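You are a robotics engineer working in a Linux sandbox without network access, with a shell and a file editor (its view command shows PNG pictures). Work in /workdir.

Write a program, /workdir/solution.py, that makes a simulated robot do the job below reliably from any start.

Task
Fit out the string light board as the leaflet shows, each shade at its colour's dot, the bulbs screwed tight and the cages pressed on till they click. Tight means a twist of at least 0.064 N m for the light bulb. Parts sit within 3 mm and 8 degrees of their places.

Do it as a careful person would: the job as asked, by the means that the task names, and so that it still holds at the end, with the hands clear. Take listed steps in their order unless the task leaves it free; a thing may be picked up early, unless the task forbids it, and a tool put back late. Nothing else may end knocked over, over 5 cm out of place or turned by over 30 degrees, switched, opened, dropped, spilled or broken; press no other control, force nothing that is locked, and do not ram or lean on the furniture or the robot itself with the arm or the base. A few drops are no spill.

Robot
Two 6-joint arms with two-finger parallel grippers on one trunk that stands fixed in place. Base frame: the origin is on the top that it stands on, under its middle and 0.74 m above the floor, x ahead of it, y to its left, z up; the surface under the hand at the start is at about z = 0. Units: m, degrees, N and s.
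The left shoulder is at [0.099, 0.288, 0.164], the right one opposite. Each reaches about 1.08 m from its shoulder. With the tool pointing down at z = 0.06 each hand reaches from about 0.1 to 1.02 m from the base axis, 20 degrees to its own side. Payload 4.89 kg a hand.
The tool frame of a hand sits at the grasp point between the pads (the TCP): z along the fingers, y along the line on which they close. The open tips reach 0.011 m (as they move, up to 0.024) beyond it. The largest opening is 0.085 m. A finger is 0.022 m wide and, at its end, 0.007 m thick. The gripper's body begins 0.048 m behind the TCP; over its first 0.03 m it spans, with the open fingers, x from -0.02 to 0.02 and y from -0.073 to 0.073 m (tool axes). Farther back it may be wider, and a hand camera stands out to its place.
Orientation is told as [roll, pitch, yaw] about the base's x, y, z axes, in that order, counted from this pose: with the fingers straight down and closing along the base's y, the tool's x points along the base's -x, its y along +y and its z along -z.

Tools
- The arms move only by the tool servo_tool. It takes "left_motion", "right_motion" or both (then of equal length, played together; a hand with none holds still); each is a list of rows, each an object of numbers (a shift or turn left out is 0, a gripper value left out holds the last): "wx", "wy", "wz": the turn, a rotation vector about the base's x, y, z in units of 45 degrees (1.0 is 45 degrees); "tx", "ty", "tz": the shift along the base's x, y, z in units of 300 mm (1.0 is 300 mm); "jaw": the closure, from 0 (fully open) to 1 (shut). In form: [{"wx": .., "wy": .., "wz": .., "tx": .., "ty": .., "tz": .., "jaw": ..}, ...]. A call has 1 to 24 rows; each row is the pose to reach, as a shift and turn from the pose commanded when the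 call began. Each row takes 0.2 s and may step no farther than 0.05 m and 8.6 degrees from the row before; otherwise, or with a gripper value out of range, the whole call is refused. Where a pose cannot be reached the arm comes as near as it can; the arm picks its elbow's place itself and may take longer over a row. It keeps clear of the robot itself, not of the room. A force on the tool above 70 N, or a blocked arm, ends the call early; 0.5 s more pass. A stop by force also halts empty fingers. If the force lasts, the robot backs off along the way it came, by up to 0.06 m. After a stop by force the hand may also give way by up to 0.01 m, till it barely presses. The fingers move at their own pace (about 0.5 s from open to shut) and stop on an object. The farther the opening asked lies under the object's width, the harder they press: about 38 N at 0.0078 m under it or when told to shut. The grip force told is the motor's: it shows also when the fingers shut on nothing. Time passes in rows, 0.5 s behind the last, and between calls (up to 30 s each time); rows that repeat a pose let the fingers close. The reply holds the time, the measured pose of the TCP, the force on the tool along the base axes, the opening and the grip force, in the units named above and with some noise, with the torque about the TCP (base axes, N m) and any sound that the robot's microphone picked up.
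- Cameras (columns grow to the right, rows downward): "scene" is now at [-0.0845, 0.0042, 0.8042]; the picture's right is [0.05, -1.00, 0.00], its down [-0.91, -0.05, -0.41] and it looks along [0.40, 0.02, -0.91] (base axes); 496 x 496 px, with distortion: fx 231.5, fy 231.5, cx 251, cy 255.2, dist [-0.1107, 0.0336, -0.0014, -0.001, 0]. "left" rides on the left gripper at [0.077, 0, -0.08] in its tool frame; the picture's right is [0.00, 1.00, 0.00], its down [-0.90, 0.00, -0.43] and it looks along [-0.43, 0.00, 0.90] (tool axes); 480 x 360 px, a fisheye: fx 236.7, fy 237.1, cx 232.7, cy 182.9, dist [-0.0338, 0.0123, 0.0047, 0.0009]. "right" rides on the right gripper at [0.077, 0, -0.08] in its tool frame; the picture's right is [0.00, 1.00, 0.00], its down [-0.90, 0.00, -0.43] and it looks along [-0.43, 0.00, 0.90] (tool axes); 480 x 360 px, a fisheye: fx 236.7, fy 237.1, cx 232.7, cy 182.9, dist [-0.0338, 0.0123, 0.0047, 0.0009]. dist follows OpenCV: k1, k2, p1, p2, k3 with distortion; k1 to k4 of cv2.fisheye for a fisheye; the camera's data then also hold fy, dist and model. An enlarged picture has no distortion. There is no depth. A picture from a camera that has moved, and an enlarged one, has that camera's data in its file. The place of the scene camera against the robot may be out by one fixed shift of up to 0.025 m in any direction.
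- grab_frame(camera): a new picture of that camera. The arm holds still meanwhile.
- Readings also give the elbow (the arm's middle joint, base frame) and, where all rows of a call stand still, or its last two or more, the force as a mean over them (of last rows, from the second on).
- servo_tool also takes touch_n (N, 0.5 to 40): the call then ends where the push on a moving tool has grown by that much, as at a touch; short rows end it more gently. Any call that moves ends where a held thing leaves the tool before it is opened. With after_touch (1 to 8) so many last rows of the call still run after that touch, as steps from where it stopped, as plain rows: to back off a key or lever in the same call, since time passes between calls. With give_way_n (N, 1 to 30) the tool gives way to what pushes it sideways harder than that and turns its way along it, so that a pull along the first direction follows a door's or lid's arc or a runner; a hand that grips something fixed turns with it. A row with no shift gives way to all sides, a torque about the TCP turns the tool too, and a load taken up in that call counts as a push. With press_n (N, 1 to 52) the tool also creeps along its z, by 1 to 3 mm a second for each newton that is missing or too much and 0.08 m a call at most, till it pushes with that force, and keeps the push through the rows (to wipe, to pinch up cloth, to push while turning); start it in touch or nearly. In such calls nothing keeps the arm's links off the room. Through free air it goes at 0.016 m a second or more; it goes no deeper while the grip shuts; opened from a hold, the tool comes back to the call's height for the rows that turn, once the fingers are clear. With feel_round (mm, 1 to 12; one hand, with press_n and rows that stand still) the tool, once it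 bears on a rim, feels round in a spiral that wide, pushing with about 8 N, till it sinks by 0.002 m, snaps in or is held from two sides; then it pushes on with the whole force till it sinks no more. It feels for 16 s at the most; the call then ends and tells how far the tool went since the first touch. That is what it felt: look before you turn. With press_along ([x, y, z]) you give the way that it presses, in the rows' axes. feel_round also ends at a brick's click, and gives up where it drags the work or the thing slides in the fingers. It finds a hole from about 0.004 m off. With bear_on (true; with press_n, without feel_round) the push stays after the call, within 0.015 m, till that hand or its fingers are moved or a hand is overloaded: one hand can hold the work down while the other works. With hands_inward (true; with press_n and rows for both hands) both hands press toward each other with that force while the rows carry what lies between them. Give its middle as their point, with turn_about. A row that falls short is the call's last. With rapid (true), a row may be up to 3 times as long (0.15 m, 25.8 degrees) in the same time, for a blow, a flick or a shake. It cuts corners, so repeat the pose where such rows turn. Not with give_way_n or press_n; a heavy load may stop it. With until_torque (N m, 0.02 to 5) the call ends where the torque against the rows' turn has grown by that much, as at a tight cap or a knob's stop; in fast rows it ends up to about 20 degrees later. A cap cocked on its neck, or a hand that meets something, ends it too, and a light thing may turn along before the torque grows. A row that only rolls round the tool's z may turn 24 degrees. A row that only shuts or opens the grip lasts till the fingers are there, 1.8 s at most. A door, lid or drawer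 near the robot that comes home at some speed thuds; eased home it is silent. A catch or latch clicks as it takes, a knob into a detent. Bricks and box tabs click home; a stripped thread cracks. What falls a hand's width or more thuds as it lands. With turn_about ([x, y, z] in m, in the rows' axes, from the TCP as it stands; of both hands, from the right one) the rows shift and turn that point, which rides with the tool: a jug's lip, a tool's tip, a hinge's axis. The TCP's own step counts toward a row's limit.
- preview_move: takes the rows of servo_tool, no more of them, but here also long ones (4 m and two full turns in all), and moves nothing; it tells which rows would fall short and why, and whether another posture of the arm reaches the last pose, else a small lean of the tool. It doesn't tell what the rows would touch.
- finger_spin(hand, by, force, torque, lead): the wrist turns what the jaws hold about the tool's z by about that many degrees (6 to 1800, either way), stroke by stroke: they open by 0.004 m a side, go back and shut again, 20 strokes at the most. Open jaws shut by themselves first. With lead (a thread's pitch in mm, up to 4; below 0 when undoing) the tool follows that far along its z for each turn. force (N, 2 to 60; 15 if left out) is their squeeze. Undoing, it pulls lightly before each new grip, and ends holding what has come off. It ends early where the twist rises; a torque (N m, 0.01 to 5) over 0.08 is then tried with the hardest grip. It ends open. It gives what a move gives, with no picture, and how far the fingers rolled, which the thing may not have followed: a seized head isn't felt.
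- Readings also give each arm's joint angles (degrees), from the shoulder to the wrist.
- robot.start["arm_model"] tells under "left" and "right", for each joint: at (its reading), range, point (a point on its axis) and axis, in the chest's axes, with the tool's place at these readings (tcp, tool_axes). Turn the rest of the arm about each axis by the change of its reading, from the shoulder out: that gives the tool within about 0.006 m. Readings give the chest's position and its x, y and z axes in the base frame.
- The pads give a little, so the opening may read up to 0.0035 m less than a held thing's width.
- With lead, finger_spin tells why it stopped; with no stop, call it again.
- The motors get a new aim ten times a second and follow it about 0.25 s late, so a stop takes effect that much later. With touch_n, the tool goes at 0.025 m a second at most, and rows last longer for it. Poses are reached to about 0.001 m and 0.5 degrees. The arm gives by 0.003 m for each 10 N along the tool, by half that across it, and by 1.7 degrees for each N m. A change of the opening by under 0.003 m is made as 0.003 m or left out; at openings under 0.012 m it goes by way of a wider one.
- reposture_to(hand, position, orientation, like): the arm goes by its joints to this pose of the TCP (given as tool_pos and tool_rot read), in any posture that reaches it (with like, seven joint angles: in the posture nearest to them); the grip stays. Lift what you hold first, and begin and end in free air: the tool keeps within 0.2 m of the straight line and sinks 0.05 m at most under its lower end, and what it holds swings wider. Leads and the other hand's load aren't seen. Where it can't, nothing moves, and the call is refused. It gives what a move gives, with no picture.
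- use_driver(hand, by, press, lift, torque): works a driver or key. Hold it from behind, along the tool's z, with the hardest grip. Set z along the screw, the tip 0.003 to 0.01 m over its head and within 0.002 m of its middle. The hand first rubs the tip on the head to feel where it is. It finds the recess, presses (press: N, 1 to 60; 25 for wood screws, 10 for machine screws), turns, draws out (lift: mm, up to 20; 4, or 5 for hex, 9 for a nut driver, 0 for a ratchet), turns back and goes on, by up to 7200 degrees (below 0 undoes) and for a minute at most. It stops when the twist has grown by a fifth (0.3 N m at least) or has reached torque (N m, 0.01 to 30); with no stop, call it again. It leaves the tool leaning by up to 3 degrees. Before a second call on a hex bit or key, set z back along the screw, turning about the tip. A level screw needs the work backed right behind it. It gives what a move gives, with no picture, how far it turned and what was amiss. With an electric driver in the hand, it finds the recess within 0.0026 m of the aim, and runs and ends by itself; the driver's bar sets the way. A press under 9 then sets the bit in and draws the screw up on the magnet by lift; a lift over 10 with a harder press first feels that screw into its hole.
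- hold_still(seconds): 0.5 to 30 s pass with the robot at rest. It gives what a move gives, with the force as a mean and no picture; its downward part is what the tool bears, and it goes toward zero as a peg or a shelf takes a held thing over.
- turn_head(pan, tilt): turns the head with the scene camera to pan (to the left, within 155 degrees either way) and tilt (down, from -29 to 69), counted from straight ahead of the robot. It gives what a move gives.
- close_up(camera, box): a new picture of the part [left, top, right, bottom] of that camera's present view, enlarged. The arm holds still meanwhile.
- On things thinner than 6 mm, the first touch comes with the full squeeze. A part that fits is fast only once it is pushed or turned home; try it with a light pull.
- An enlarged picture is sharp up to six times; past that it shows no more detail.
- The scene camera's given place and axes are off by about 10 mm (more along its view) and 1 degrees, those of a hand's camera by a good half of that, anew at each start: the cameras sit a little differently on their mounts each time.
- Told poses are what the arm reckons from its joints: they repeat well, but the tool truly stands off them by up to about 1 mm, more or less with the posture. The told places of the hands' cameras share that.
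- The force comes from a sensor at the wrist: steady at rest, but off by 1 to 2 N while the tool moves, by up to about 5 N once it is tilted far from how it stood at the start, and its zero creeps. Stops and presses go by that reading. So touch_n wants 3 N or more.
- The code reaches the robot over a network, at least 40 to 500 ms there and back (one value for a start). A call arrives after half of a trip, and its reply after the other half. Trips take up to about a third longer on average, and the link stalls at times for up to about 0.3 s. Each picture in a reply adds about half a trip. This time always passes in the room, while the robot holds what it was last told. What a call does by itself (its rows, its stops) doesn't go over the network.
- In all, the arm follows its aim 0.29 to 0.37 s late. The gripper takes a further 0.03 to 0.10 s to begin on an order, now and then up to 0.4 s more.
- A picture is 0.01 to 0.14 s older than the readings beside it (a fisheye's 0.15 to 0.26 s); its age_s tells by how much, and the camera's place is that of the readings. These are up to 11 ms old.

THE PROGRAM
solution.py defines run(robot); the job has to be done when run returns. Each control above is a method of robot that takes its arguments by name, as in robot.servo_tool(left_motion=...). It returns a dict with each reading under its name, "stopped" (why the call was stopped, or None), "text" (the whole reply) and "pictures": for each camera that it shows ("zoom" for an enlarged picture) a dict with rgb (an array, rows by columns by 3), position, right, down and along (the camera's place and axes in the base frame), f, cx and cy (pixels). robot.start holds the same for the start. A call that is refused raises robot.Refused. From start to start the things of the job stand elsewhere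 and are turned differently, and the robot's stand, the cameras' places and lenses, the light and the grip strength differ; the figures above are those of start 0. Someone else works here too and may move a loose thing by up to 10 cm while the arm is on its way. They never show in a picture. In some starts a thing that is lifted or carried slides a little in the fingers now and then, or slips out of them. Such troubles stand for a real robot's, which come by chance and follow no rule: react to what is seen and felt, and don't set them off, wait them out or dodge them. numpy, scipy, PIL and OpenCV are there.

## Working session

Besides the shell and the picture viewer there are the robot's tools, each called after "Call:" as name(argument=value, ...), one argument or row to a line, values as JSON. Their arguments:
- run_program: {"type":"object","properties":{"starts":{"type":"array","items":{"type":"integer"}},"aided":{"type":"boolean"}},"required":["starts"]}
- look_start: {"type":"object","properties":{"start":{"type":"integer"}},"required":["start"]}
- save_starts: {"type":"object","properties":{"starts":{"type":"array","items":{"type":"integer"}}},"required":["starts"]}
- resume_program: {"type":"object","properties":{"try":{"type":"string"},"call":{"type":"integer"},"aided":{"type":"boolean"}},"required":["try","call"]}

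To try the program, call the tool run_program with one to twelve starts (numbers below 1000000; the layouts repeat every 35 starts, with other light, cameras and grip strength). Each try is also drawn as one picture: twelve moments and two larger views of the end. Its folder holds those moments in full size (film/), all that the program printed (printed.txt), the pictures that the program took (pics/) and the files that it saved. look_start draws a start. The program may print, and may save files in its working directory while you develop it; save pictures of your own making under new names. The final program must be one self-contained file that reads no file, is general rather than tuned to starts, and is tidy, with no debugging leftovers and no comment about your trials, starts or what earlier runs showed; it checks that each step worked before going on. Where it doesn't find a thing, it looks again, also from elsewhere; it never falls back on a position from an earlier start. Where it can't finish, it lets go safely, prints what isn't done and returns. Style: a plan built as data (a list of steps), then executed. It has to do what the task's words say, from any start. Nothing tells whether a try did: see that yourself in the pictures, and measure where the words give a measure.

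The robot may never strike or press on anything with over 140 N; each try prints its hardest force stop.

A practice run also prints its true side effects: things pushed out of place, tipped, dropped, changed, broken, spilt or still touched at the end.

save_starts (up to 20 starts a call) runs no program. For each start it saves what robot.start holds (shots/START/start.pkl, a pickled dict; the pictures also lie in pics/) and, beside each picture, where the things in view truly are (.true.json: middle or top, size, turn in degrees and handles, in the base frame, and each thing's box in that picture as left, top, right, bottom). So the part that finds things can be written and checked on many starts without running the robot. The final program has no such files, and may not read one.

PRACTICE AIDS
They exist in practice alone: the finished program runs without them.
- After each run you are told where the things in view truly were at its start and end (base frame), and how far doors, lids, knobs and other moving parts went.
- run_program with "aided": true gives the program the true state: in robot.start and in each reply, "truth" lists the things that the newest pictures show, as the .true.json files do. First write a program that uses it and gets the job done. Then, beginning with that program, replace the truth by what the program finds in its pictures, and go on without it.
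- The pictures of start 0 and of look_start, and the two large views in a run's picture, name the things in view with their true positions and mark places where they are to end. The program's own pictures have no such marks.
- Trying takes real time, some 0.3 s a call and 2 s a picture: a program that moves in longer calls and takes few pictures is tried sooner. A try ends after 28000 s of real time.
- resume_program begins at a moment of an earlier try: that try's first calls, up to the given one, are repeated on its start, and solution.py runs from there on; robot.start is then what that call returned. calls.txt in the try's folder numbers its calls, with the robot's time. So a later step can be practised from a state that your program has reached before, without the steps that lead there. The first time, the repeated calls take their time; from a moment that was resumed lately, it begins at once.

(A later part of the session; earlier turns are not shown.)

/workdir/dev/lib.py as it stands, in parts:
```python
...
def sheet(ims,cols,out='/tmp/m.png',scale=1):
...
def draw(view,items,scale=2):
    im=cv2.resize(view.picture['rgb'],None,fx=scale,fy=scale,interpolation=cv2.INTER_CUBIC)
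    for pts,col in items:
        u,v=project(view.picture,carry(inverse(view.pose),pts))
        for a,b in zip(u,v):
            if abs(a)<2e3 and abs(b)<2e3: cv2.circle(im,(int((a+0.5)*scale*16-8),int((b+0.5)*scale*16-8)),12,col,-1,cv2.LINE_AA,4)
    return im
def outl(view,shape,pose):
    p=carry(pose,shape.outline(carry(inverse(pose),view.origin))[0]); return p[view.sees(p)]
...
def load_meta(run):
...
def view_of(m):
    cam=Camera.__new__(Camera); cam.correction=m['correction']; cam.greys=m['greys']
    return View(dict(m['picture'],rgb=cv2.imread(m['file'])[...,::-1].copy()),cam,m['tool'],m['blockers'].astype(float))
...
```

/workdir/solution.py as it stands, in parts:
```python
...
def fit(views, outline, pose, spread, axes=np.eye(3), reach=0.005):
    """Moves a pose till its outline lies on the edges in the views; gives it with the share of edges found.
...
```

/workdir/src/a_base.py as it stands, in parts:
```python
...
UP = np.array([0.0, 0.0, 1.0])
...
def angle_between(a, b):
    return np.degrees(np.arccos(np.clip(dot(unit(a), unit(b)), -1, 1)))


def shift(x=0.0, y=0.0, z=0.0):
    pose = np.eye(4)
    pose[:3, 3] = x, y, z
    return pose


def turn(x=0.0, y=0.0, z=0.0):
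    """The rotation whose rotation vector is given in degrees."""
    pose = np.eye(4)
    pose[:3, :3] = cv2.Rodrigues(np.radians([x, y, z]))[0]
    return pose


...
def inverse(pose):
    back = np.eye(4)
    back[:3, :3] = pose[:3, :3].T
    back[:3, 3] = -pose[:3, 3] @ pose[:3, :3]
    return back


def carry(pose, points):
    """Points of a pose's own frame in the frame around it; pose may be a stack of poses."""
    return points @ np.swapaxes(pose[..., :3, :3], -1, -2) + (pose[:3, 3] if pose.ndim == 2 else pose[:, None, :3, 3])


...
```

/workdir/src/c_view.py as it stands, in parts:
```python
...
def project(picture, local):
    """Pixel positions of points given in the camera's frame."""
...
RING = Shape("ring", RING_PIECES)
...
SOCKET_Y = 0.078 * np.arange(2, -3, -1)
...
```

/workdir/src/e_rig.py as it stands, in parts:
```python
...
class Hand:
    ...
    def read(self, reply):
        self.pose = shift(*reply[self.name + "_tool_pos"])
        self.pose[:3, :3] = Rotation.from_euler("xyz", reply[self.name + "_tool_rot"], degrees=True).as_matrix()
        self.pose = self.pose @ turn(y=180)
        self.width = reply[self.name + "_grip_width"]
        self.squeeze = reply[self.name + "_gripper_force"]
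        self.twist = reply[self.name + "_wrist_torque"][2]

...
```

```bash
cd /workdir && cat > /tmp/t1.py <<'E'
exec(open('/workdir/dev/lib.py').read())
runs=[os.path.basename(os.path.dirname(p)) for p in sorted(glob.glob('/workdir/runs/0[12]*/meta.pkl'))]
ims=[]
for run in runs:
    if run<'015': continue
    try: M=load_meta(run)
    except Exception as e: print(run,e); continue
    for m in M:
        if 'board' not in m or not m.get('fits') or m['fits'][0][0]!='ring': continue
        B=m['board'][1][0]
        for t in m['truth']:
            if 'ring' in t['name'] and 0.052<t['centre'][2]<0.063 and np.hypot(*(np.array(t['centre'])-m['tool'][:3,3])[:2])<0.02:
                c=carry(inverse(B),np.array(t['centre'])); k=np.abs(SOCKET_Y-c[1]).argmin()
                try: v=view_of(m)
                except Exception as e: continue
                seat=B@shift(0,SOCKET_Y[k],0.058)
                G=[seat@turn(z=h)@shift(-0.0035)@turn(y=-31) for h in range(0,360,30)]
                R=[fit([v],RING.outline,g,(0.001,0.001,0.001,4,4,4)) for g in G]
                o=np.argsort([-r[1] for r in R]); hd=lambda p:np.degrees(np.arctan2(-p[1,2],-p[0,2]))
                print(run,m['n'],'tilt',t.get('tilt'),'z',t['centre'][2],'off',(c[:2]-(0,SOCKET_Y[k]))*1e3,'truehigh %.0f'%np.degrees(np.arctan2(-(c[1]-SOCKET_Y[k]),-c[0])),[f"{hd(R[i][0]):.0f}/{angle_between(R[i][0][:3,2],UP):.0f}:{R[i][1]:.2f}" for i in o[:5]], {a:b for a,b in t.items() if a not in('name','centre','tilt','size','box')})
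                p=R[o[0]][0]; im=draw(v,[(outl(v,RING,p),(0,255,255))],2); u,w=project(v.picture,carry(inverse(v.pose),p[:3,3])); u,w=int(2*u),int(2*w)
                ims.append(cv2.resize(im[max(w-130,0):w+130,max(u-130,0):u+130],(200,200)))
sheet(ims[:30],6)
E
python3 /tmp/t1.py 2>&1 | cut -c1-260
```

```text
015_start0 81 tilt 29 z 0.057 off [1.0367 0.0854] truehigh -175 ['-91/30:0.53', '-121/31:0.50', '28/31:0.43', '59/31:0.38', '-31/32:0.29'] {'yaw': 95.0, 'foot_top_z': [0.042, 0.071]}
015_start0 111 tilt 19 z 0.061 off [ 5.1289 -1.8114] truehigh 161 ['-1/31:0.59', '179/32:0.57', '-32/31:0.43', '29/31:0.35', '88/32:0.32'] {'yaw': -112.0, 'foot_top_z': [0.05, 0.072]}
015_start0 185 tilt 17 z 0.061 off [ 4.1825 -0.9571] truehigh 167 ['-1/31:0.42', '-153/30:0.28', '179/32:0.27', '29/31:0.24', '-31/31:0.21'] {'yaw': -113.0, 'foot_top_z': [0.05, 0.072]}
015_start0 207 tilt 0 z 0.057 off [ 0.2253 -1.6976] truehigh 98 ['-1/31:0.38', '88/31:0.24', '-91/31:0.23', '179/31:0.23', '-121/31:0.21'] {'yaw': -114.0, 'foot_top_z': [0.053, 0.061]}
015_start0 264 tilt 35 z 0.058 off [ 2.6635 -1.3218] truehigh 154 ['179/35:0.88', '-90/31:0.28', '88/31:0.26', '-120/31:0.24', '-153/32:0.22'] {'yaw': 25.0, 'foot_top_z': [0.041, 0.075]}
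015_start2 120 tilt 35 z 0.058 off [2.4322 0.1423] truehigh -177 ['180/34:0.88', '-89/31:0.21', '89/31:0.21', '151/31:0.20', '-151/31:0.20'] {'yaw': 27.0, 'foot_top_z': [0.041, 0.075]}
015_start2 211 tilt 36 z 0.058 off [ 2.4651 -0.2905] truehigh 173 ['153/32:0.51', '177/32:0.45', '-30/31:0.25', '59/31:0.22', '89/31:0.22'] {'yaw': -13.0, 'foot_top_z': [0.044, 0.072]}
015_start2 360 tilt 14 z 0.061 off [0.1426 1.0462] truehigh -98 ['-0/32:0.54', '30/31:0.41', '180/30:0.39', '-30/31:0.37', '149/31:0.34'] {'yaw': -158.0, 'foot_top_z': [0.051, 0.07]}
015_start4 90 tilt 34 z 0.058 off [2.724  1.2446] truehigh -155 ['-176/34:0.88', '-153/31:0.38', '-31/31:0.27', '-1/31:0.26', '150/31:0.22'] {'yaw': 72.0, 'foot_top_z': [0.041, 0.075]}
015_start4 181 tilt 37 z 0.058 off [ 3.1171 -0.2449] truehigh 176 ['177/33:0.51', '-1/31:0.29', '58/31:0.25', '29/31:0.25', '150/31:0.24'] {'yaw': -111.0, 'foot_top_z': [0.042, 0.075]}
015_start6 247 tilt 29 z 0.057 off [-1.4644  1.4741] truehigh -45 ['-90/30:0.84', '-30/31:0.62', '-59/31:0.49', '-117/31:0.46', '30/31:0.45'] {'yaw': 146.0, 'foot_top_z': [0.041, 0.073]}
015_start7 102 tilt 29 z 0.057 off [1.2594 0.6793] truehigh -152 ['-152/30:0.76', '179/31:0.44', '-0/31:0.34', '-91/32:0.33', '-120/32:0.31'] {'yaw': 171.0, 'foot_top_z': [0.042, 0.072]}
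015_start7 199 tilt 45 z 0.058 off [9.4717 0.4096] truehigh -178 ['-179/30:0.26', '150/31:0.20', '59/31:0.15', '-61/32:0.15', '-152/31:0.13'] {'yaw': 29.0, 'foot_top_z': [0.038, 0.077]}
015_start9 109 tilt 35 z 0.058 off [1.7985 0.3669] truehigh -168 ['-180/34:0.89', '-152/31:0.26', '89/31:0.24', '-90/31:0.23', '-59/31:0.21'] {'yaw': -27.0, 'foot_top_z': [0.041, 0.075]}
015_start9 197 tilt 35 z 0.058 off [-1.6247  2.0787] truehigh -52 ['-89/32:0.94', '-61/31:0.59', '-31/31:0.51', '30/31:0.50', '-117/30:0.43'] {'yaw': -160.0, 'foot_top_z': [0.041, 0.075]}
015_start9 285 tilt 29 z 0.058 off [-1.3397  1.1368] truehigh -40 ['-59/31:0.49', '-30/31:0.45', '-118/29:0.44', '-90/31:0.37', '-151/30:0.29'] {'yaw': -164.0, 'foot_top_z': [0.044, 0.072]}
016_start2 121 tilt 25 z 0.058 off [-0.5335  2.2505] truehigh -77 ['-88/30:0.68', '30/31:0.56', '-29/31:0.50', '-60/31:0.48', '-117/30:0.47'] {'yaw': 19.0, 'foot_top_z': [0.045, 0.071]}
016_start2 124 tilt 25 z 0.058 off [-0.8663  2.3346] truehigh -70 ['-88/30:0.68', '30/31:0.55', '-29/31:0.49', '-117/30:0.48', '-60/31:0.46'] {'yaw': 19.0, 'foot_top_z': [0.045, 0.071]}
016_start2 140 tilt 0 z 0.057 off [-0.6551  0.4372] truehigh -34 ['0/31:0.53', '179/31:0.42', '-121/31:0.38', '-89/31:0.36', '-31/31:0.35'] {'yaw': -80.0, 'foot_top_z': [0.053, 0.061]}
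016_start2 143 tilt 0 z 0.057 off [-0.6837  0.1176] truehigh -10 ['0/31:0.52', '-31/31:0.48', '179/31:0.42', '90/30:0.40', '-89/31:0.39'] {'yaw': -80.0, 'foot_top_z': [0.053, 0.061]}
016_start2 153 tilt 0 z 0.057 off [-0.6752  0.3425] truehigh -27 ['-0/31:0.45', '-180/31:0.42', '61/31:0.38', '-61/31:0.36', '30/31:0.36'] {'yaw': -80.0, 'foot_top_z': [0.053, 0.061]}
016_start2 163 tilt 0 z 0.057 off [-0.5458 -0.7235] truehigh 53 ['-0/31:0.50', '-31/31:0.41', '-121/31:0.40', '-90/31:0.39', '-62/31:0.38'] {'yaw': -79.0, 'foot_top_z': [0.053, 0.061]}
016_start2 173 tilt 0 z 0.057 off [-0.5558 -0.4581] truehigh 39 ['0/31:0.51', '-61/31:0.42', '60/31:0.39', '-121/31:0.39', '-31/31:0.37'] {'yaw': -79.0, 'foot_top_z': [0.053, 0.061]}
016_start2 183 tilt 0 z 0.057 off [-0.5903 -0.5656] truehigh 44 ['-0/31:0.55', '-31/31:0.42', '-121/31:0.38', '30/31:0.38', '-61/31:0.36'] {'yaw': -79.0, 'foot_top_z': [0.053, 0.061]}
016_start2 193 tilt 0 z 0.057 off [-0.6577 -0.6175] truehigh 43 ['-0/31:0.49', '30/32:0.41', '-121/31:0.39', '60/31:0.38', '-61/31:0.37'] {'yaw': -79.0, 'foot_top_z': [0.053, 0.061]}
016_start4 82 tilt 35 z 0.058 off [-3.2344 -1.2217] truehigh 21 ['28/32:0.88', '-1/31:0.78', '58/31:0.52', '-92/32:0.42', '88/31:0.39'] {'yaw': 65.0, 'foot_top_z': [0.041, 0.075]}
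016_start4 85 tilt 35 z 0.058 off [-3.5702 -0.9474] truehigh 15 ['27/32:0.89', '-1/31:0.78', '58/31:0.51', '87/31:0.45', '-91/32:0.39'] {'yaw': 65.0, 'foot_top_z': [0.041, 0.075]}
016_start4 105 tilt 33 z 0.062 off [-10.0967   0.8395] truehigh -5 ['-31/31:0.57', '-2/30:0.55', '-63/31:0.44', '-92/31:0.38', '-150/32:0.34'] {'yaw': -160.0, 'foot_top_z': [0.046, 0.078]}
016_start4 105 tilt 33 z 0.058 off [-2.0975  0.9532] truehigh -24 ['-31/31:0.57', '-2/30:0.55', '-63/31:0.44', '-92/31:0.38', '-150/32:0.34'] {'yaw': 59.0, 'foot_top_z': [0.041, 0.074]}
016_start4 108 tilt 33 z 0.062 off [-10.1031   0.8533] truehigh -5 ['-30/31:0.59', '-1/30:0.54', '-63/30:0.44', '-92/31:0.37', '92/32:0.33'] {'yaw': -160.0, 'foot_top_z': [0.046, 0.078]}
016_start4 108 tilt 33 z 0.058 off [-2.1039  0.9687] truehigh -25 ['-30/31:0.59', '-1/30:0.54', '-63/30:0.44', '-92/31:0.37', '92/32:0.33'] {'yaw': 59.0, 'foot_top_z': [0.041, 0.074]}
016_start4 118 tilt 33 z 0.062 off [-10.1291   0.6882] truehigh -4 ['-30/30:0.56', '-1/31:0.51', '-61/31:0.38', '-92/31:0.35', '119/31:0.34'] {'yaw': -160.0, 'foot_top_z': [0.046, 0.078]}
016_start4 118 tilt 33 z 0.058 off [-2.1299  0.8008] truehigh -21 ['-30/30:0.56', '-1/31:0.51', '-61/31:0.38', '-92/31:0.35', '119/31:0.34'] {'yaw': 59.0, 'foot_top_z': [0.041, 0.074]}
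016_start4 210 tilt 26 z 0.058 off [-0.3339 -2.0931] truehigh 81 ['88/29:0.87', '60/31:0.63', '-31/31:0.52', '116/30:0.46', '30/31:0.44'] {'yaw': -162.0, 'foot_top_z': [0.045, 0.072]}
016_start4 213 tilt 26 z 0.058 off [-0.2442 -1.7486] truehigh 82 ['88/29:0.81', '-31/31:0.59', '59/31:0.51', '29/31:0.47', '117/30:0.45'] {'yaw': -162.0, 'foot_top_z': [0.045, 0.072]}
016_start4 223 tilt 25 z 0.058 off [-0.029 -1.372] truehigh 89 ['88/29:0.78', '59/31:0.64', '-31/31:0.58', '115/30:0.51', '29/31:0.44'] {'yaw': -161.0, 'foot_top_z': [0.045, 0.071]}
016_start4 233 tilt 24 z 0.058 off [-0.0753 -1.5708] truehigh 87 ['87/30:0.67', '61/31:0.62', '-31/31:0.52', '116/30:0.47', '30/31:0.40'] {'yaw': -160.0, 'foot_top_z': [0.045, 0.071]}
016_start4 243 tilt 24 z 0.058 off [-0.1439 -1.7321] truehigh 85 ['87/30:0.61', '-31/31:0.55', '58/31:0.52', '29/31:0.51', '116/30:0.50'] {'yaw': -159.0, 'foot_top_z': [0.045, 0.071]}
016_start4 253 tilt 24 z 0.058 off [-0.0757 -1.6065] truehigh 87 ['88/30:0.65', '-31/31:0.58', '60/31:0.56', '116/30:0.47', '29/31:0.44'] {'yaw': -159.0, 'foot_top_z': [0.045, 0.071]}
016_start7 84 tilt 33 z 0.058 off [-1.6164  1.6569] truehigh -46 ['-58/31:0.93', '-32/31:0.83', '-1/31:0.46', '-88/31:0.45', '-120/30:0.34'] {'yaw': 66.0, 'foot_top_z': [0.041, 0.075]}
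016_start7 87 tilt 33 z 0.058 off [-1.8216  1.35  ] truehigh -37 ['-58/31:0.94', '-32/31:0.84', '-89/31:0.49', '-1/31:0.46', '-119/30:0.35'] {'yaw': 66.0, 'foot_top_z': [0.041, 0.075]}
016_start7 97 tilt 43 z 0.057 off [-2.5749  7.0308] truehigh -70 ['179/30:0.24', '-120/30:0.22', '-0/31:0.22', '-30/31:0.21', '-60/31:0.16'] {'yaw': 57.0, 'foot_top_z': [0.037, 0.077]}
016_start7 165 tilt 47 z 0.06 off [-1.1436 -4.9067] truehigh 77 ['59/31:0.45', '88/31:0.40', '30/31:0.28', '-121/31:0.28', '119/31:0.24'] {'yaw': 19.0, 'foot_top_z': [0.04, 0.08]}
016_start7 233 tilt 38 z 0.058 off [-1.1876 -4.0306] truehigh 74 ['59/31:0.57', '88/31:0.51', '29/31:0.36', '-119/31:0.28', '-1/31:0.26'] {'yaw': 17.0, 'foot_top_z': [0.04, 0.077]}
016_start7 249 tilt 38 z 0.058 off [-0.9802 -4.1944] truehigh 77 ['59/31:0.56', '87/30:0.47', '29/31:0.36', '-119/31:0.28', '-1/31:0.25'] {'yaw': 18.0, 'foot_top_z': [0.039, 0.077]}
016_start7 265 tilt 38 z 0.058 off [-1.0367 -4.0055] truehigh 75 ['59/31:0.59', '88/30:0.43', '29/31:0.33', '-119/31:0.27', '-1/31:0.25'] {'yaw': 18.0, 'foot_top_z': [0.039, 0.077]}
016_start7 281 tilt 38 z 0.058 off [-1.2479 -4.0139] truehigh 73 ['59/31:0.58', '88/30:0.44', '29/31:0.38', '119/30:0.25', '-1/31:0.24'] {'yaw': 19.0, 'foot_top_z': [0.039, 0.077]}
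017_start4 3 tilt 35 z 0.058 off [-3.3041 -0.9651] truehigh 16 ['28/32:0.87', '-1/31:0.81', '58/31:0.51', '-92/32:0.41', '-62/31:0.41'] {'yaw': 65.0, 'foot_top_z': [0.041, 0.075]}
017_start4 20 tilt 34 z 0.058 off [-2.5414 -1.3263] truehigh 28 ['28/32:0.90', '-31/31:0.87', '-1/31:0.79', '58/31:0.57', '-90/32:0.37'] {'yaw': 63.0, 'foot_top_z': [0.041, 0.075]}
019_start4 3 tilt 35 z 0.058 off [-3.282  -0.9836] truehigh 17 ['28/32:0.88', '-1/31:0.79', '57/31:0.54', '88/31:0.41', '-92/32:0.39'] {'yaw': 65.0, 'foot_top_z': [0.041, 0.075]}
020_start2 113 tilt 26 z 0.058 off [-0.8116 -1.8641] truehigh 66 ['89/29:0.88', '117/30:0.54', '-30/31:0.44', '60/31:0.41', '30/31:0.41'] {'yaw': 20.0, 'foot_top_z': [0.045, 0.071]}
020_start2 119 tilt 14 z 0.056 off [-0.5114  0.2643] truehigh -27 ['30/31:0.64', '-1/31:0.53', '57/31:0.53', '-30/32:0.48', '150/31:0.45'] {'yaw': 14.0, 'foot_top_z': [0.047, 0.065]}
020_start2 125 tilt 14 z 0.056 off [-0.5192  0.1681] truehigh -18 ['30/31:0.70', '57/31:0.53', '-30/32:0.50', '-1/31:0.48', '150/31:0.44'] {'yaw': 14.0, 'foot_top_z': [0.047, 0.065]}
020_start2 128 tilt 14 z 0.056 off [-0.6123  0.1953] truehigh -18 ['30/31:0.74', '57/31:0.57', '-30/32:0.51', '-1/31:0.50', '-89/31:0.43'] {'yaw': 14.0, 'foot_top_z': [0.047, 0.065]}
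020_start2 134 tilt 14 z 0.056 off [-0.6294  0.3209] truehigh -27 ['30/31:0.70', '57/31:0.54', '-30/32:0.44', '-1/31:0.43', '-89/31:0.41'] {'yaw': 14.0, 'foot_top_z': [0.047, 0.065]}
020_start2 140 tilt 14 z 0.056 off [-0.6527  0.2471] truehigh -21 ['30/31:0.63', '58/31:0.54', '-1/31:0.48', '-30/32:0.47', '150/31:0.42'] {'yaw': 14.0, 'foot_top_z': [0.047, 0.065]}
020_start2 150 tilt 13 z 0.055 off [-0.6322  0.0511] truehigh -5 ['30/31:0.67', '58/31:0.57', '-30/32:0.52', '150/31:0.48', '-1/31:0.46'] {'yaw': 14.0, 'foot_top_z': [0.047, 0.064]}
020_start2 156 tilt 13 z 0.055 off [-0.7299  0.3474] truehigh -25 ['31/31:0.71', '58/31:0.58', '149/31:0.48', '-30/31:0.46', '-1/31:0.44'] {'yaw': 14.0, 'foot_top_z': [0.047, 0.064]}
020_start2 162 tilt 13 z 0.055 off [-0.6274  0.3405] truehigh -28 ['30/31:0.64', '58/31:0.58', '-30/31:0.55', '-1/31:0.48', '-62/31:0.47'] {'yaw': 14.0, 'foot_top_z': [0.047, 0.064]}
020_start2 172 tilt 13 z 0.055 off [-0.5454  0.2862] truehigh -28 ['30/31:0.63', '58/31:0.53', '-1/31:0.51', '-30/31:0.45', '-90/31:0.45'] {'yaw': 14.0, 'foot_top_z': [0.047, 0.064]}
020_start2 178 tilt 13 z 0.055 off [-0.5247  0.2174] truehigh -23 ['30/32:0.62', '57/31:0.53', '-29/31:0.48', '-1/31:0.46', '150/31:0.44'] {'yaw': 14.0, 'foot_top_z': [0.047, 0.064]}
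020_start2 184 tilt 13 z 0.055 off [-0.5466  0.1439] truehigh -15 ['30/32:0.58', '-30/31:0.51', '58/31:0.46', '150/31:0.43', '-1/31:0.43'] {'yaw': 14.0, 'foot_top_z': [0.047, 0.064]}
020_start2 194 tilt 13 z 0.055 off [-0.5185  0.0991] truehigh -11 ['30/31:0.63', '58/31:0.52', '-1/31:0.47', '150/31:0.44', '-90/31:0.41'] {'yaw': 14.0, 'foot_top_z': [0.047, 0.063]}
020_start2 200 tilt 13 z 0.055 off [-0.4613  0.0761] truehigh -9 ['30/31:0.65', '58/31:0.52', '150/31:0.43', '-1/31:0.43', '-30/31:0.41'] {'yaw': 14.0, 'foot_top_z': [0.047, 0.063]}
020_start2 206 tilt 13 z 0.055 off [-0.4893  0.1317] truehigh -15 ['30/32:0.61', '58/31:0.50', '-1/31:0.45', '149/31:0.44', '-30/31:0.43'] {'yaw': 14.0, 'foot_top_z': [0.047, 0.063]}
020_start2 216 tilt 12 z 0.055 off [-0.3694  0.0361] truehigh -6 ['30/31:0.67', '-1/31:0.49', '58/31:0.47', '-29/31:0.46', '-90/31:0.41'] {'yaw': 15.0, 'foot_top_z': [0.047, 0.063]}
020_start2 222 tilt 12 z 0.055 off [-0.6538  0.0974] truehigh -8 ['30/31:0.63', '58/31:0.51', '-1/31:0.47', '-29/31:0.43', '149/31:0.41'] {'yaw': 15.0, 'foot_top_z': [0.047, 0.063]}
020_start2 228 tilt 12 z 0.055 off [-0.6213  0.1526] truehigh -14 ['30/31:0.64', '58/31:0.49', '150/31:0.42', '-90/31:0.42', '-29/31:0.41'] {'yaw': 15.0, 'foot_top_z': [0.047, 0.063]}
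020_start2 253 tilt 31 z 0.058 off [-1.7652 -1.4019] truehigh 38 ['61/31:0.95', '30/31:0.78', '88/31:0.63', '-30/31:0.57', '1/31:0.55'] {'yaw': -74.0, 'foot_top_z': [0.041, 0.074]}
020_start4 80 tilt 35 z 0.058 off [-0.2181 -3.1305] truehigh 86 ['85/32:0.94', '61/31:0.55', '-31/31:0.50', '30/31:0.47', '-0/31:0.38'] {'yaw': 63.0, 'foot_top_z': [0.042, 0.074]}
020_start4 86 tilt 61 z 0.054 off [  0.6109 -12.5582] truehigh 93 ['87/30:0.16', '119/30:0.15', '58/31:0.15', '179/31:0.14', '149/31:0.14'] {'yaw': 87.0, 'foot_top_z': [0.036, 0.072]}
020_start4 166 tilt 32 z 0.058 off [-3.4982 -1.7022] truehigh 26 ['55/31:0.91', '29/31:0.80', '86/31:0.55', '-1/31:0.46', '149/30:0.32'] {'yaw': -112.0, 'foot_top_z': [0.043, 0.073]}
020_start4 187 tilt 30 z 0.057 off [-1.258  -1.5025] truehigh 50 ['88/30:0.85', '59/31:0.63', '-31/31:0.48', '29/31:0.46', '-2/31:0.46'] {'yaw': 172.0, 'foot_top_z': [0.043, 0.071]}
020_start4 210 tilt 28 z 0.058 off [-1.5299 -1.7684] truehigh 49 ['111/28:0.90', '90/30:0.75', '58/31:0.55', '-32/31:0.47', '-1/31:0.37'] {'yaw': -161.0, 'foot_top_z': [0.046, 0.071]}
020_start4 291 tilt 31 z 0.058 off [-0.8114 -1.6385] truehigh 64 ['121/31:0.88', '-31/31:0.49', '89/31:0.43', '146/30:0.40', '58/31:0.38'] {'yaw': 24.0, 'foot_top_z': [0.044, 0.072]}
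020_start7 79 tilt 30 z 0.059 off [-1.5832  1.2731] truehigh -39 ['-61/31:0.95', '-31/31:0.73', '-87/31:0.60', '-151/30:0.35', '-119/30:0.35'] {'yaw': 66.0, 'foot_top_z': [0.042, 0.075]}
020_start7 85 tilt 44 z 0.057 off [-3.9411  7.187 ] truehigh -61 ['-30/31:0.23', '-122/31:0.18', '148/32:0.16', '-90/30:0.14', '-1/31:0.14'] {'yaw': 57.0, 'foot_top_z': [0.036, 0.077]}
020_start7 91 tilt 56 z 0.055 off [-2.1699 10.3375] truehigh -78 ['-60/31:0.14', '29/31:0.13', '-1/31:0.11', '119/31:0.11', '-91/31:0.09'] {'yaw': 37.0, 'foot_top_z': [0.032, 0.078]}
020_start7 94 tilt 56 z 0.055 off [-2.4172 10.5344] truehigh -77 ['-60/31:0.13', '29/31:0.13', '-122/31:0.13', '-91/31:0.13', '90/31:0.12'] {'yaw': 37.0, 'foot_top_z': [0.032, 0.078]}
020_start7 169 tilt 36 z 0.058 off [-2.5966 -2.6206] truehigh 45 ['58/33:0.90', '30/31:0.67', '87/30:0.44', '-121/32:0.28', '-1/31:0.27'] {'yaw': 11.0, 'foot_top_z': [0.04, 0.076]}
020_start7 175 tilt 58 z 0.054 off [  0.0924 -10.7204] truehigh 90 ['57/31:0.17', '-1/31:0.14', '150/31:0.14', '28/31:0.14', '180/31:0.13'] {'yaw': 23.0, 'foot_top_z': [0.031, 0.078]}
020_start7 257 tilt 34 z 0.058 off [-1.1577 -1.7079] truehigh 56 ['55/32:0.91', '30/31:0.72', '86/31:0.53', '-0/31:0.48', '119/31:0.32'] {'yaw': -106.0, 'foot_top_z': [0.042, 0.074]}
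020_start7 278 tilt 34 z 0.058 off [-0.9285 -1.618 ] truehigh 60 ['84/32:0.92', '60/32:0.63', '-31/31:0.59', '29/31:0.54', '-0/31:0.37'] {'yaw': -116.0, 'foot_top_z': [0.042, 0.073]}
020_start7 284 tilt 14 z 0.056 off [0.0801 0.4207] truehigh -101 ['29/31:0.64', '57/31:0.50', '-90/32:0.48', '-31/32:0.45', '-2/31:0.43'] {'yaw': -121.0, 'foot_top_z': [0.046, 0.066]}
020_start7 290 tilt 13 z 0.056 off [0.0192 0.1364] truehigh -98 ['30/31:0.58', '57/31:0.57', '-31/32:0.49', '-90/32:0.48', '-2/31:0.44'] {'yaw': -121.0, 'foot_top_z': [0.046, 0.066]}
020_start7 293 tilt 13 z 0.056 off [0.2599 0.1732] truehigh -146 ['57/31:0.60', '29/31:0.56', '-90/32:0.51', '-31/31:0.48', '-1/31:0.44'] {'yaw': -121.0, 'foot_top_z': [0.046, 0.066]}
020_start7 299 tilt 13 z 0.056 off [0.0182 0.1976] truehigh -95 ['57/31:0.56', '29/31:0.54', '-90/32:0.47', '-31/32:0.44', '-1/31:0.43'] {'yaw': -121.0, 'foot_top_z': [0.046, 0.066]}
020_start7 305 tilt 13 z 0.056 off [0.2208 0.3384] truehigh -123 ['57/31:0.60', '29/31:0.56', '-90/32:0.51', '-31/32:0.40', '117/31:0.39'] {'yaw': -121.0, 'foot_top_z': [0.046, 0.066]}
020_start7 315 tilt 13 z 0.056 off [-0.0929  0.4369] truehigh -78 ['29/31:0.63', '57/31:0.56', '-90/32:0.47', '-31/32:0.43', '-2/31:0.42'] {'yaw': -120.0, 'foot_top_z': [0.046, 0.065]}
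020_start7 321 tilt 13 z 0.056 off [0.2139 0.697 ] truehigh -107 ['29/31:0.58', '57/31:0.58', '-90/32:0.49', '-1/31:0.46', '87/31:0.41'] {'yaw': -120.0, 'foot_top_z': [0.046, 0.065]}
020_start7 327 tilt 13 z 0.056 off [0.1836 0.6736] truehigh -105 ['29/31:0.58', '57/31:0.57', '-1/31:0.47', '-90/32:0.46', '-31/32:0.43'] {'yaw': -120.0, 'foot_top_z': [0.046, 0.065]}
020_start7 337 tilt 11 z 0.055 off [-0.0365  1.156 ] truehigh -88 ['29/32:0.60', '57/31:0.52', '-1/31:0.45', '-31/32:0.43', '-91/32:0.42'] {'yaw': -119.0, 'foot_top_z': [0.046, 0.064]}
020_start7 343 tilt 11 z 0.055 off [0.4207 0.9204] truehigh -115 ['29/31:0.63', '-31/32:0.56', '57/31:0.51', '-60/31:0.46', '-91/32:0.45'] {'yaw': -119.0, 'foot_top_z': [0.046, 0.064]}
020_start7 349 tilt 11 z 0.055 off [0.0455 1.0339] truehigh -93 ['29/31:0.61', '-31/32:0.53', '57/31:0.49', '-91/31:0.45', '-1/31:0.44'] {'yaw': -119.0, 'foot_top_z': [0.046, 0.064]}
021_start4 104 tilt 35 z 0.058 off [ 0.2106 -3.5903] truehigh 93 ['90/33:0.92', '59/31:0.64', '-31/31:0.54', '116/30:0.44', '-0/31:0.43'] {'yaw': -160.0, 'foot_top_z': [0.041, 0.075]}
021_start4 110 tilt 35 z 0.058 off [ 0.2628 -3.4791] truehigh 94 ['90/33:0.92', '59/31:0.61', '-1/31:0.47', '-31/31:0.46', '116/31:0.43'] {'yaw': -160.0, 'foot_top_z': [0.041, 0.075]}
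021_start4 113 tilt 35 z 0.058 off [ 0.1823 -3.7282] truehigh 93 ['90/33:0.90', '59/31:0.60', '-30/31:0.53', '-1/31:0.47', '116/31:0.46'] {'yaw': -160.0, 'foot_top_z': [0.041, 0.075]}
021_start4 119 tilt 35 z 0.058 off [ 0.1285 -2.5027] truehigh 93 ['90/33:0.91', '59/31:0.61', '-31/31:0.51', '-0/31:0.42', '30/31:0.39'] {'yaw': -160.0, 'foot_top_z': [0.041, 0.075]}
021_start4 133 tilt 35 z 0.058 off [ 0.056  -2.6441] truehigh 91 ['91/34:0.91', '59/31:0.60', '-30/31:0.55', '116/30:0.49', '-0/31:0.43'] {'yaw': -161.0, 'foot_top_z': [0.041, 0.075]}
021_start4 139 tilt 35 z 0.058 off [ 0.3133 -2.4859] truehigh 97 ['89/32:0.87', '59/31:0.60', '-30/31:0.55', '116/30:0.51', '-0/31:0.44'] {'yaw': -161.0, 'foot_top_z': [0.041, 0.075]}
021_start4 153 tilt 35 z 0.058 off [ 0.1604 -2.5471] truehigh 94 ['89/32:0.89', '59/31:0.63', '-31/31:0.53', '30/31:0.51', '-0/31:0.45'] {'yaw': -161.0, 'foot_top_z': [0.041, 0.075]}
021_start4 159 tilt 35 z 0.058 off [ 0.1766 -2.5246] truehigh 94 ['90/33:0.90', '59/31:0.59', '-31/31:0.49', '30/31:0.47', '-0/31:0.43'] {'yaw': -161.0, 'foot_top_z': [0.041, 0.075]}
021_start4 171 tilt 35 z 0.058 off [-0.3806 -2.8136] truehigh 82 ['89/33:0.90', '59/31:0.61', '-31/31:0.53', '30/31:0.52', '-0/31:0.48'] {'yaw': -160.0, 'foot_top_z': [0.041, 0.075]}
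021_start4 177 tilt 35 z 0.058 off [ 0.6567 -2.815 ] truehigh 103 ['89/33:0.89', '59/32:0.61', '-31/30:0.53', '30/31:0.43', '-0/31:0.41'] {'yaw': -161.0, 'foot_top_z': [0.041, 0.075]}
021_start4 191 tilt 34 z 0.058 off [-0.4026 -2.7358] truehigh 82 ['90/33:0.89', '59/31:0.63', '-30/31:0.52', '-0/31:0.46', '30/31:0.43'] {'yaw': -161.0, 'foot_top_z': [0.042, 0.075]}
021_start4 197 tilt 34 z 0.058 off [-0.2113 -2.5406] truehigh 85 ['89/33:0.94', '59/31:0.59', '-31/31:0.51', '0/31:0.44', '29/31:0.43'] {'yaw': -161.0, 'foot_top_z': [0.041, 0.075]}
021_start4 209 tilt 35 z 0.058 off [-0.4606 -2.7774] truehigh 81 ['90/33:0.94', '59/31:0.57', '-31/30:0.54', '30/31:0.42', '-0/31:0.40'] {'yaw': -161.0, 'foot_top_z': [0.041, 0.075]}
021_start4 215 tilt 34 z 0.058 off [ 0.5973 -2.6409] truehigh 103 ['90/33:0.92', '59/31:0.62', '-30/31:0.51', '30/31:0.47', '-0/31:0.46'] {'yaw': -161.0, 'foot_top_z': [0.041, 0.075]}
021_start4 227 tilt 35 z 0.058 off [-0.0363 -2.7187] truehigh 89 ['88/32:0.94', '59/32:0.63', '30/31:0.48', '-0/31:0.46', '117/30:0.43'] {'yaw': -161.0, 'foot_top_z': [0.041, 0.075]}
021_start4 233 tilt 35 z 0.058 off [ 0.2213 -2.9019] truehigh 94 ['90/34:0.91', '59/31:0.60', '-31/30:0.54', '-0/31:0.50', '-91/31:0.41'] {'yaw': -162.0, 'foot_top_z': [0.041, 0.075]}
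021_start7 82 tilt 34 z 0.058 off [-1.0612  2.4884] truehigh -67 ['-90/33:0.90', '-61/32:0.54', '-31/31:0.41', '-117/30:0.37', '-2/31:0.32'] {'yaw': 69.0, 'foot_top_z': [0.042, 0.074]}
021_start7 88 tilt 35 z 0.058 off [-1.0684  2.5001] truehigh -67 ['-90/33:0.91', '-61/32:0.54', '-31/31:0.50', '-1/31:0.37', '-117/30:0.37'] {'yaw': 68.0, 'foot_top_z': [0.042, 0.074]}
021_start7 91 tilt 35 z 0.058 off [-0.9984  2.4036] truehigh -67 ['-90/33:0.93', '-61/32:0.55', '-31/31:0.43', '-117/30:0.39', '-1/31:0.37'] {'yaw': 68.0, 'foot_top_z': [0.042, 0.074]}
021_start7 189 tilt 35 z 0.058 off [ 0.5926 -2.9409] truehigh 101 ['89/34:0.94', '60/31:0.59', '30/31:0.43', '0/31:0.34', '117/31:0.33'] {'yaw': 13.0, 'foot_top_z': [0.042, 0.074]}
021_start7 195 tilt 35 z 0.058 off [ 0.5286 -2.6744] truehigh 101 ['90/34:0.97', '60/31:0.62', '117/30:0.40', '-0/31:0.37', '29/30:0.37'] {'yaw': 13.0, 'foot_top_z': [0.042, 0.074]}
021_start7 198 tilt 35 z 0.058 off [ 0.3768 -2.8125] truehigh 98 ['91/34:0.95', '61/31:0.55', '-0/31:0.45', '29/31:0.39', '-91/31:0.29'] {'yaw': 13.0, 'foot_top_z': [0.042, 0.074]}
022_start1 93 tilt 30 z 0.058 off [-2.139  0.041] truehigh -1 ['-28/31:0.89', '1/30:0.84', '31/31:0.75', '62/31:0.51', '-60/31:0.49'] {'yaw': 72.0, 'foot_top_z': [0.043, 0.074]}
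022_start1 102 tilt 19 z 0.058 off [-0.9842  0.0046] truehigh -0 ['1/31:0.91', '-28/31:0.72', '-58/31:0.72', '31/31:0.69', '-87/31:0.57'] {'yaw': 70.0, 'foot_top_z': [0.047, 0.069]}
022_start1 105 tilt 19 z 0.058 off [-0.837  -0.0435] truehigh 3 ['2/31:0.83', '-58/32:0.74', '31/31:0.70', '61/31:0.69', '-29/31:0.66'] {'yaw': 70.0, 'foot_top_z': [0.047, 0.069]}
022_start7 92 tilt 17 z 0.057 off [-0.7741 -0.6592] truehigh 40 ['-1/31:0.77', '-61/31:0.59', '28/31:0.56', '-31/31:0.53', '-91/31:0.51'] {'yaw': 67.0, 'foot_top_z': [0.046, 0.069]}
022_start9 158 tilt 35 z 0.058 off [-3.1719 -1.6294] truehigh 27 ['32/32:0.93', '57/31:0.83', '0/31:0.53', '88/31:0.48', '119/31:0.35'] {'yaw': -26.0, 'foot_top_z': [0.041, 0.075]}
022_start9 167 tilt 36 z 0.058 off [-5.3647 -0.4379] truehigh 5 ['1/31:0.97', '28/31:0.88', '60/31:0.44', '-90/31:0.44', '90/31:0.40'] {'yaw': -28.0, 'foot_top_z': [0.04, 0.076]}
022_start9 170 tilt 36 z 0.058 off [-5.2794 -0.4484] truehigh 5 ['1/31:1.00', '28/31:0.87', '60/31:0.47', '-89/31:0.43', '90/31:0.40'] {'yaw': -28.0, 'foot_top_z': [0.04, 0.076]}
022_start9 177 tilt 36 z 0.058 off [-5.2423 -0.4503] truehigh 5 ['1/31:0.99', '28/31:0.86', '-90/31:0.44', '60/31:0.43', '90/31:0.42'] {'yaw': -28.0, 'foot_top_z': [0.04, 0.076]}
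022_start9 184 tilt 35 z 0.058 off [-5.1529 -0.4243] truehigh 5 ['1/31:0.96', '29/31:0.86', '-88/30:0.49', '91/32:0.45', '-30/31:0.39'] {'yaw': -26.0, 'foot_top_z': [0.041, 0.075]}
022_start9 191 tilt 35 z 0.058 off [-5.2718 -0.5282] truehigh 6 ['1/31:1.00', '29/31:0.83', '-88/30:0.47', '-30/31:0.45', '59/31:0.41'] {'yaw': -26.0, 'foot_top_z': [0.041, 0.075]}
022_start9 198 tilt 35 z 0.058 off [-4.3438 -0.5254] truehigh 7 ['1/31:1.00', '29/31:0.82', '-88/30:0.49', '91/32:0.39', '60/32:0.38'] {'yaw': -27.0, 'foot_top_z': [0.041, 0.075]}
022_start9 207 tilt 35 z 0.058 off [-4.3131  0.6587] truehigh -9 ['-0/31:1.00', '29/31:0.82', '-29/31:0.82', '-91/32:0.51', '88/30:0.43'] {'yaw': -26.0, 'foot_top_z': [0.041, 0.075]}
022_start9 210 tilt 35 z 0.058 off [-4.285   0.4765] truehigh -6 ['0/31:1.00', '29/31:0.80', '-29/31:0.80', '-91/31:0.52', '91/32:0.48'] {'yaw': -26.0, 'foot_top_z': [0.041, 0.075]}
022_start9 217 tilt 34 z 0.058 off [-4.4168  0.3467] truehigh -4 ['-0/31:1.00', '30/31:0.81', '-30/31:0.81', '-91/31:0.46', '88/30:0.44'] {'yaw': -27.0, 'foot_top_z': [0.042, 0.074]}
022_start9 226 tilt 35 z 0.058 off [-4.1958  0.4269] truehigh -6 ['-0/31:1.00', '29/31:0.81', '-29/31:0.81', '-91/32:0.53', '88/30:0.43'] {'yaw': -27.0, 'foot_top_z': [0.041, 0.075]}
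```

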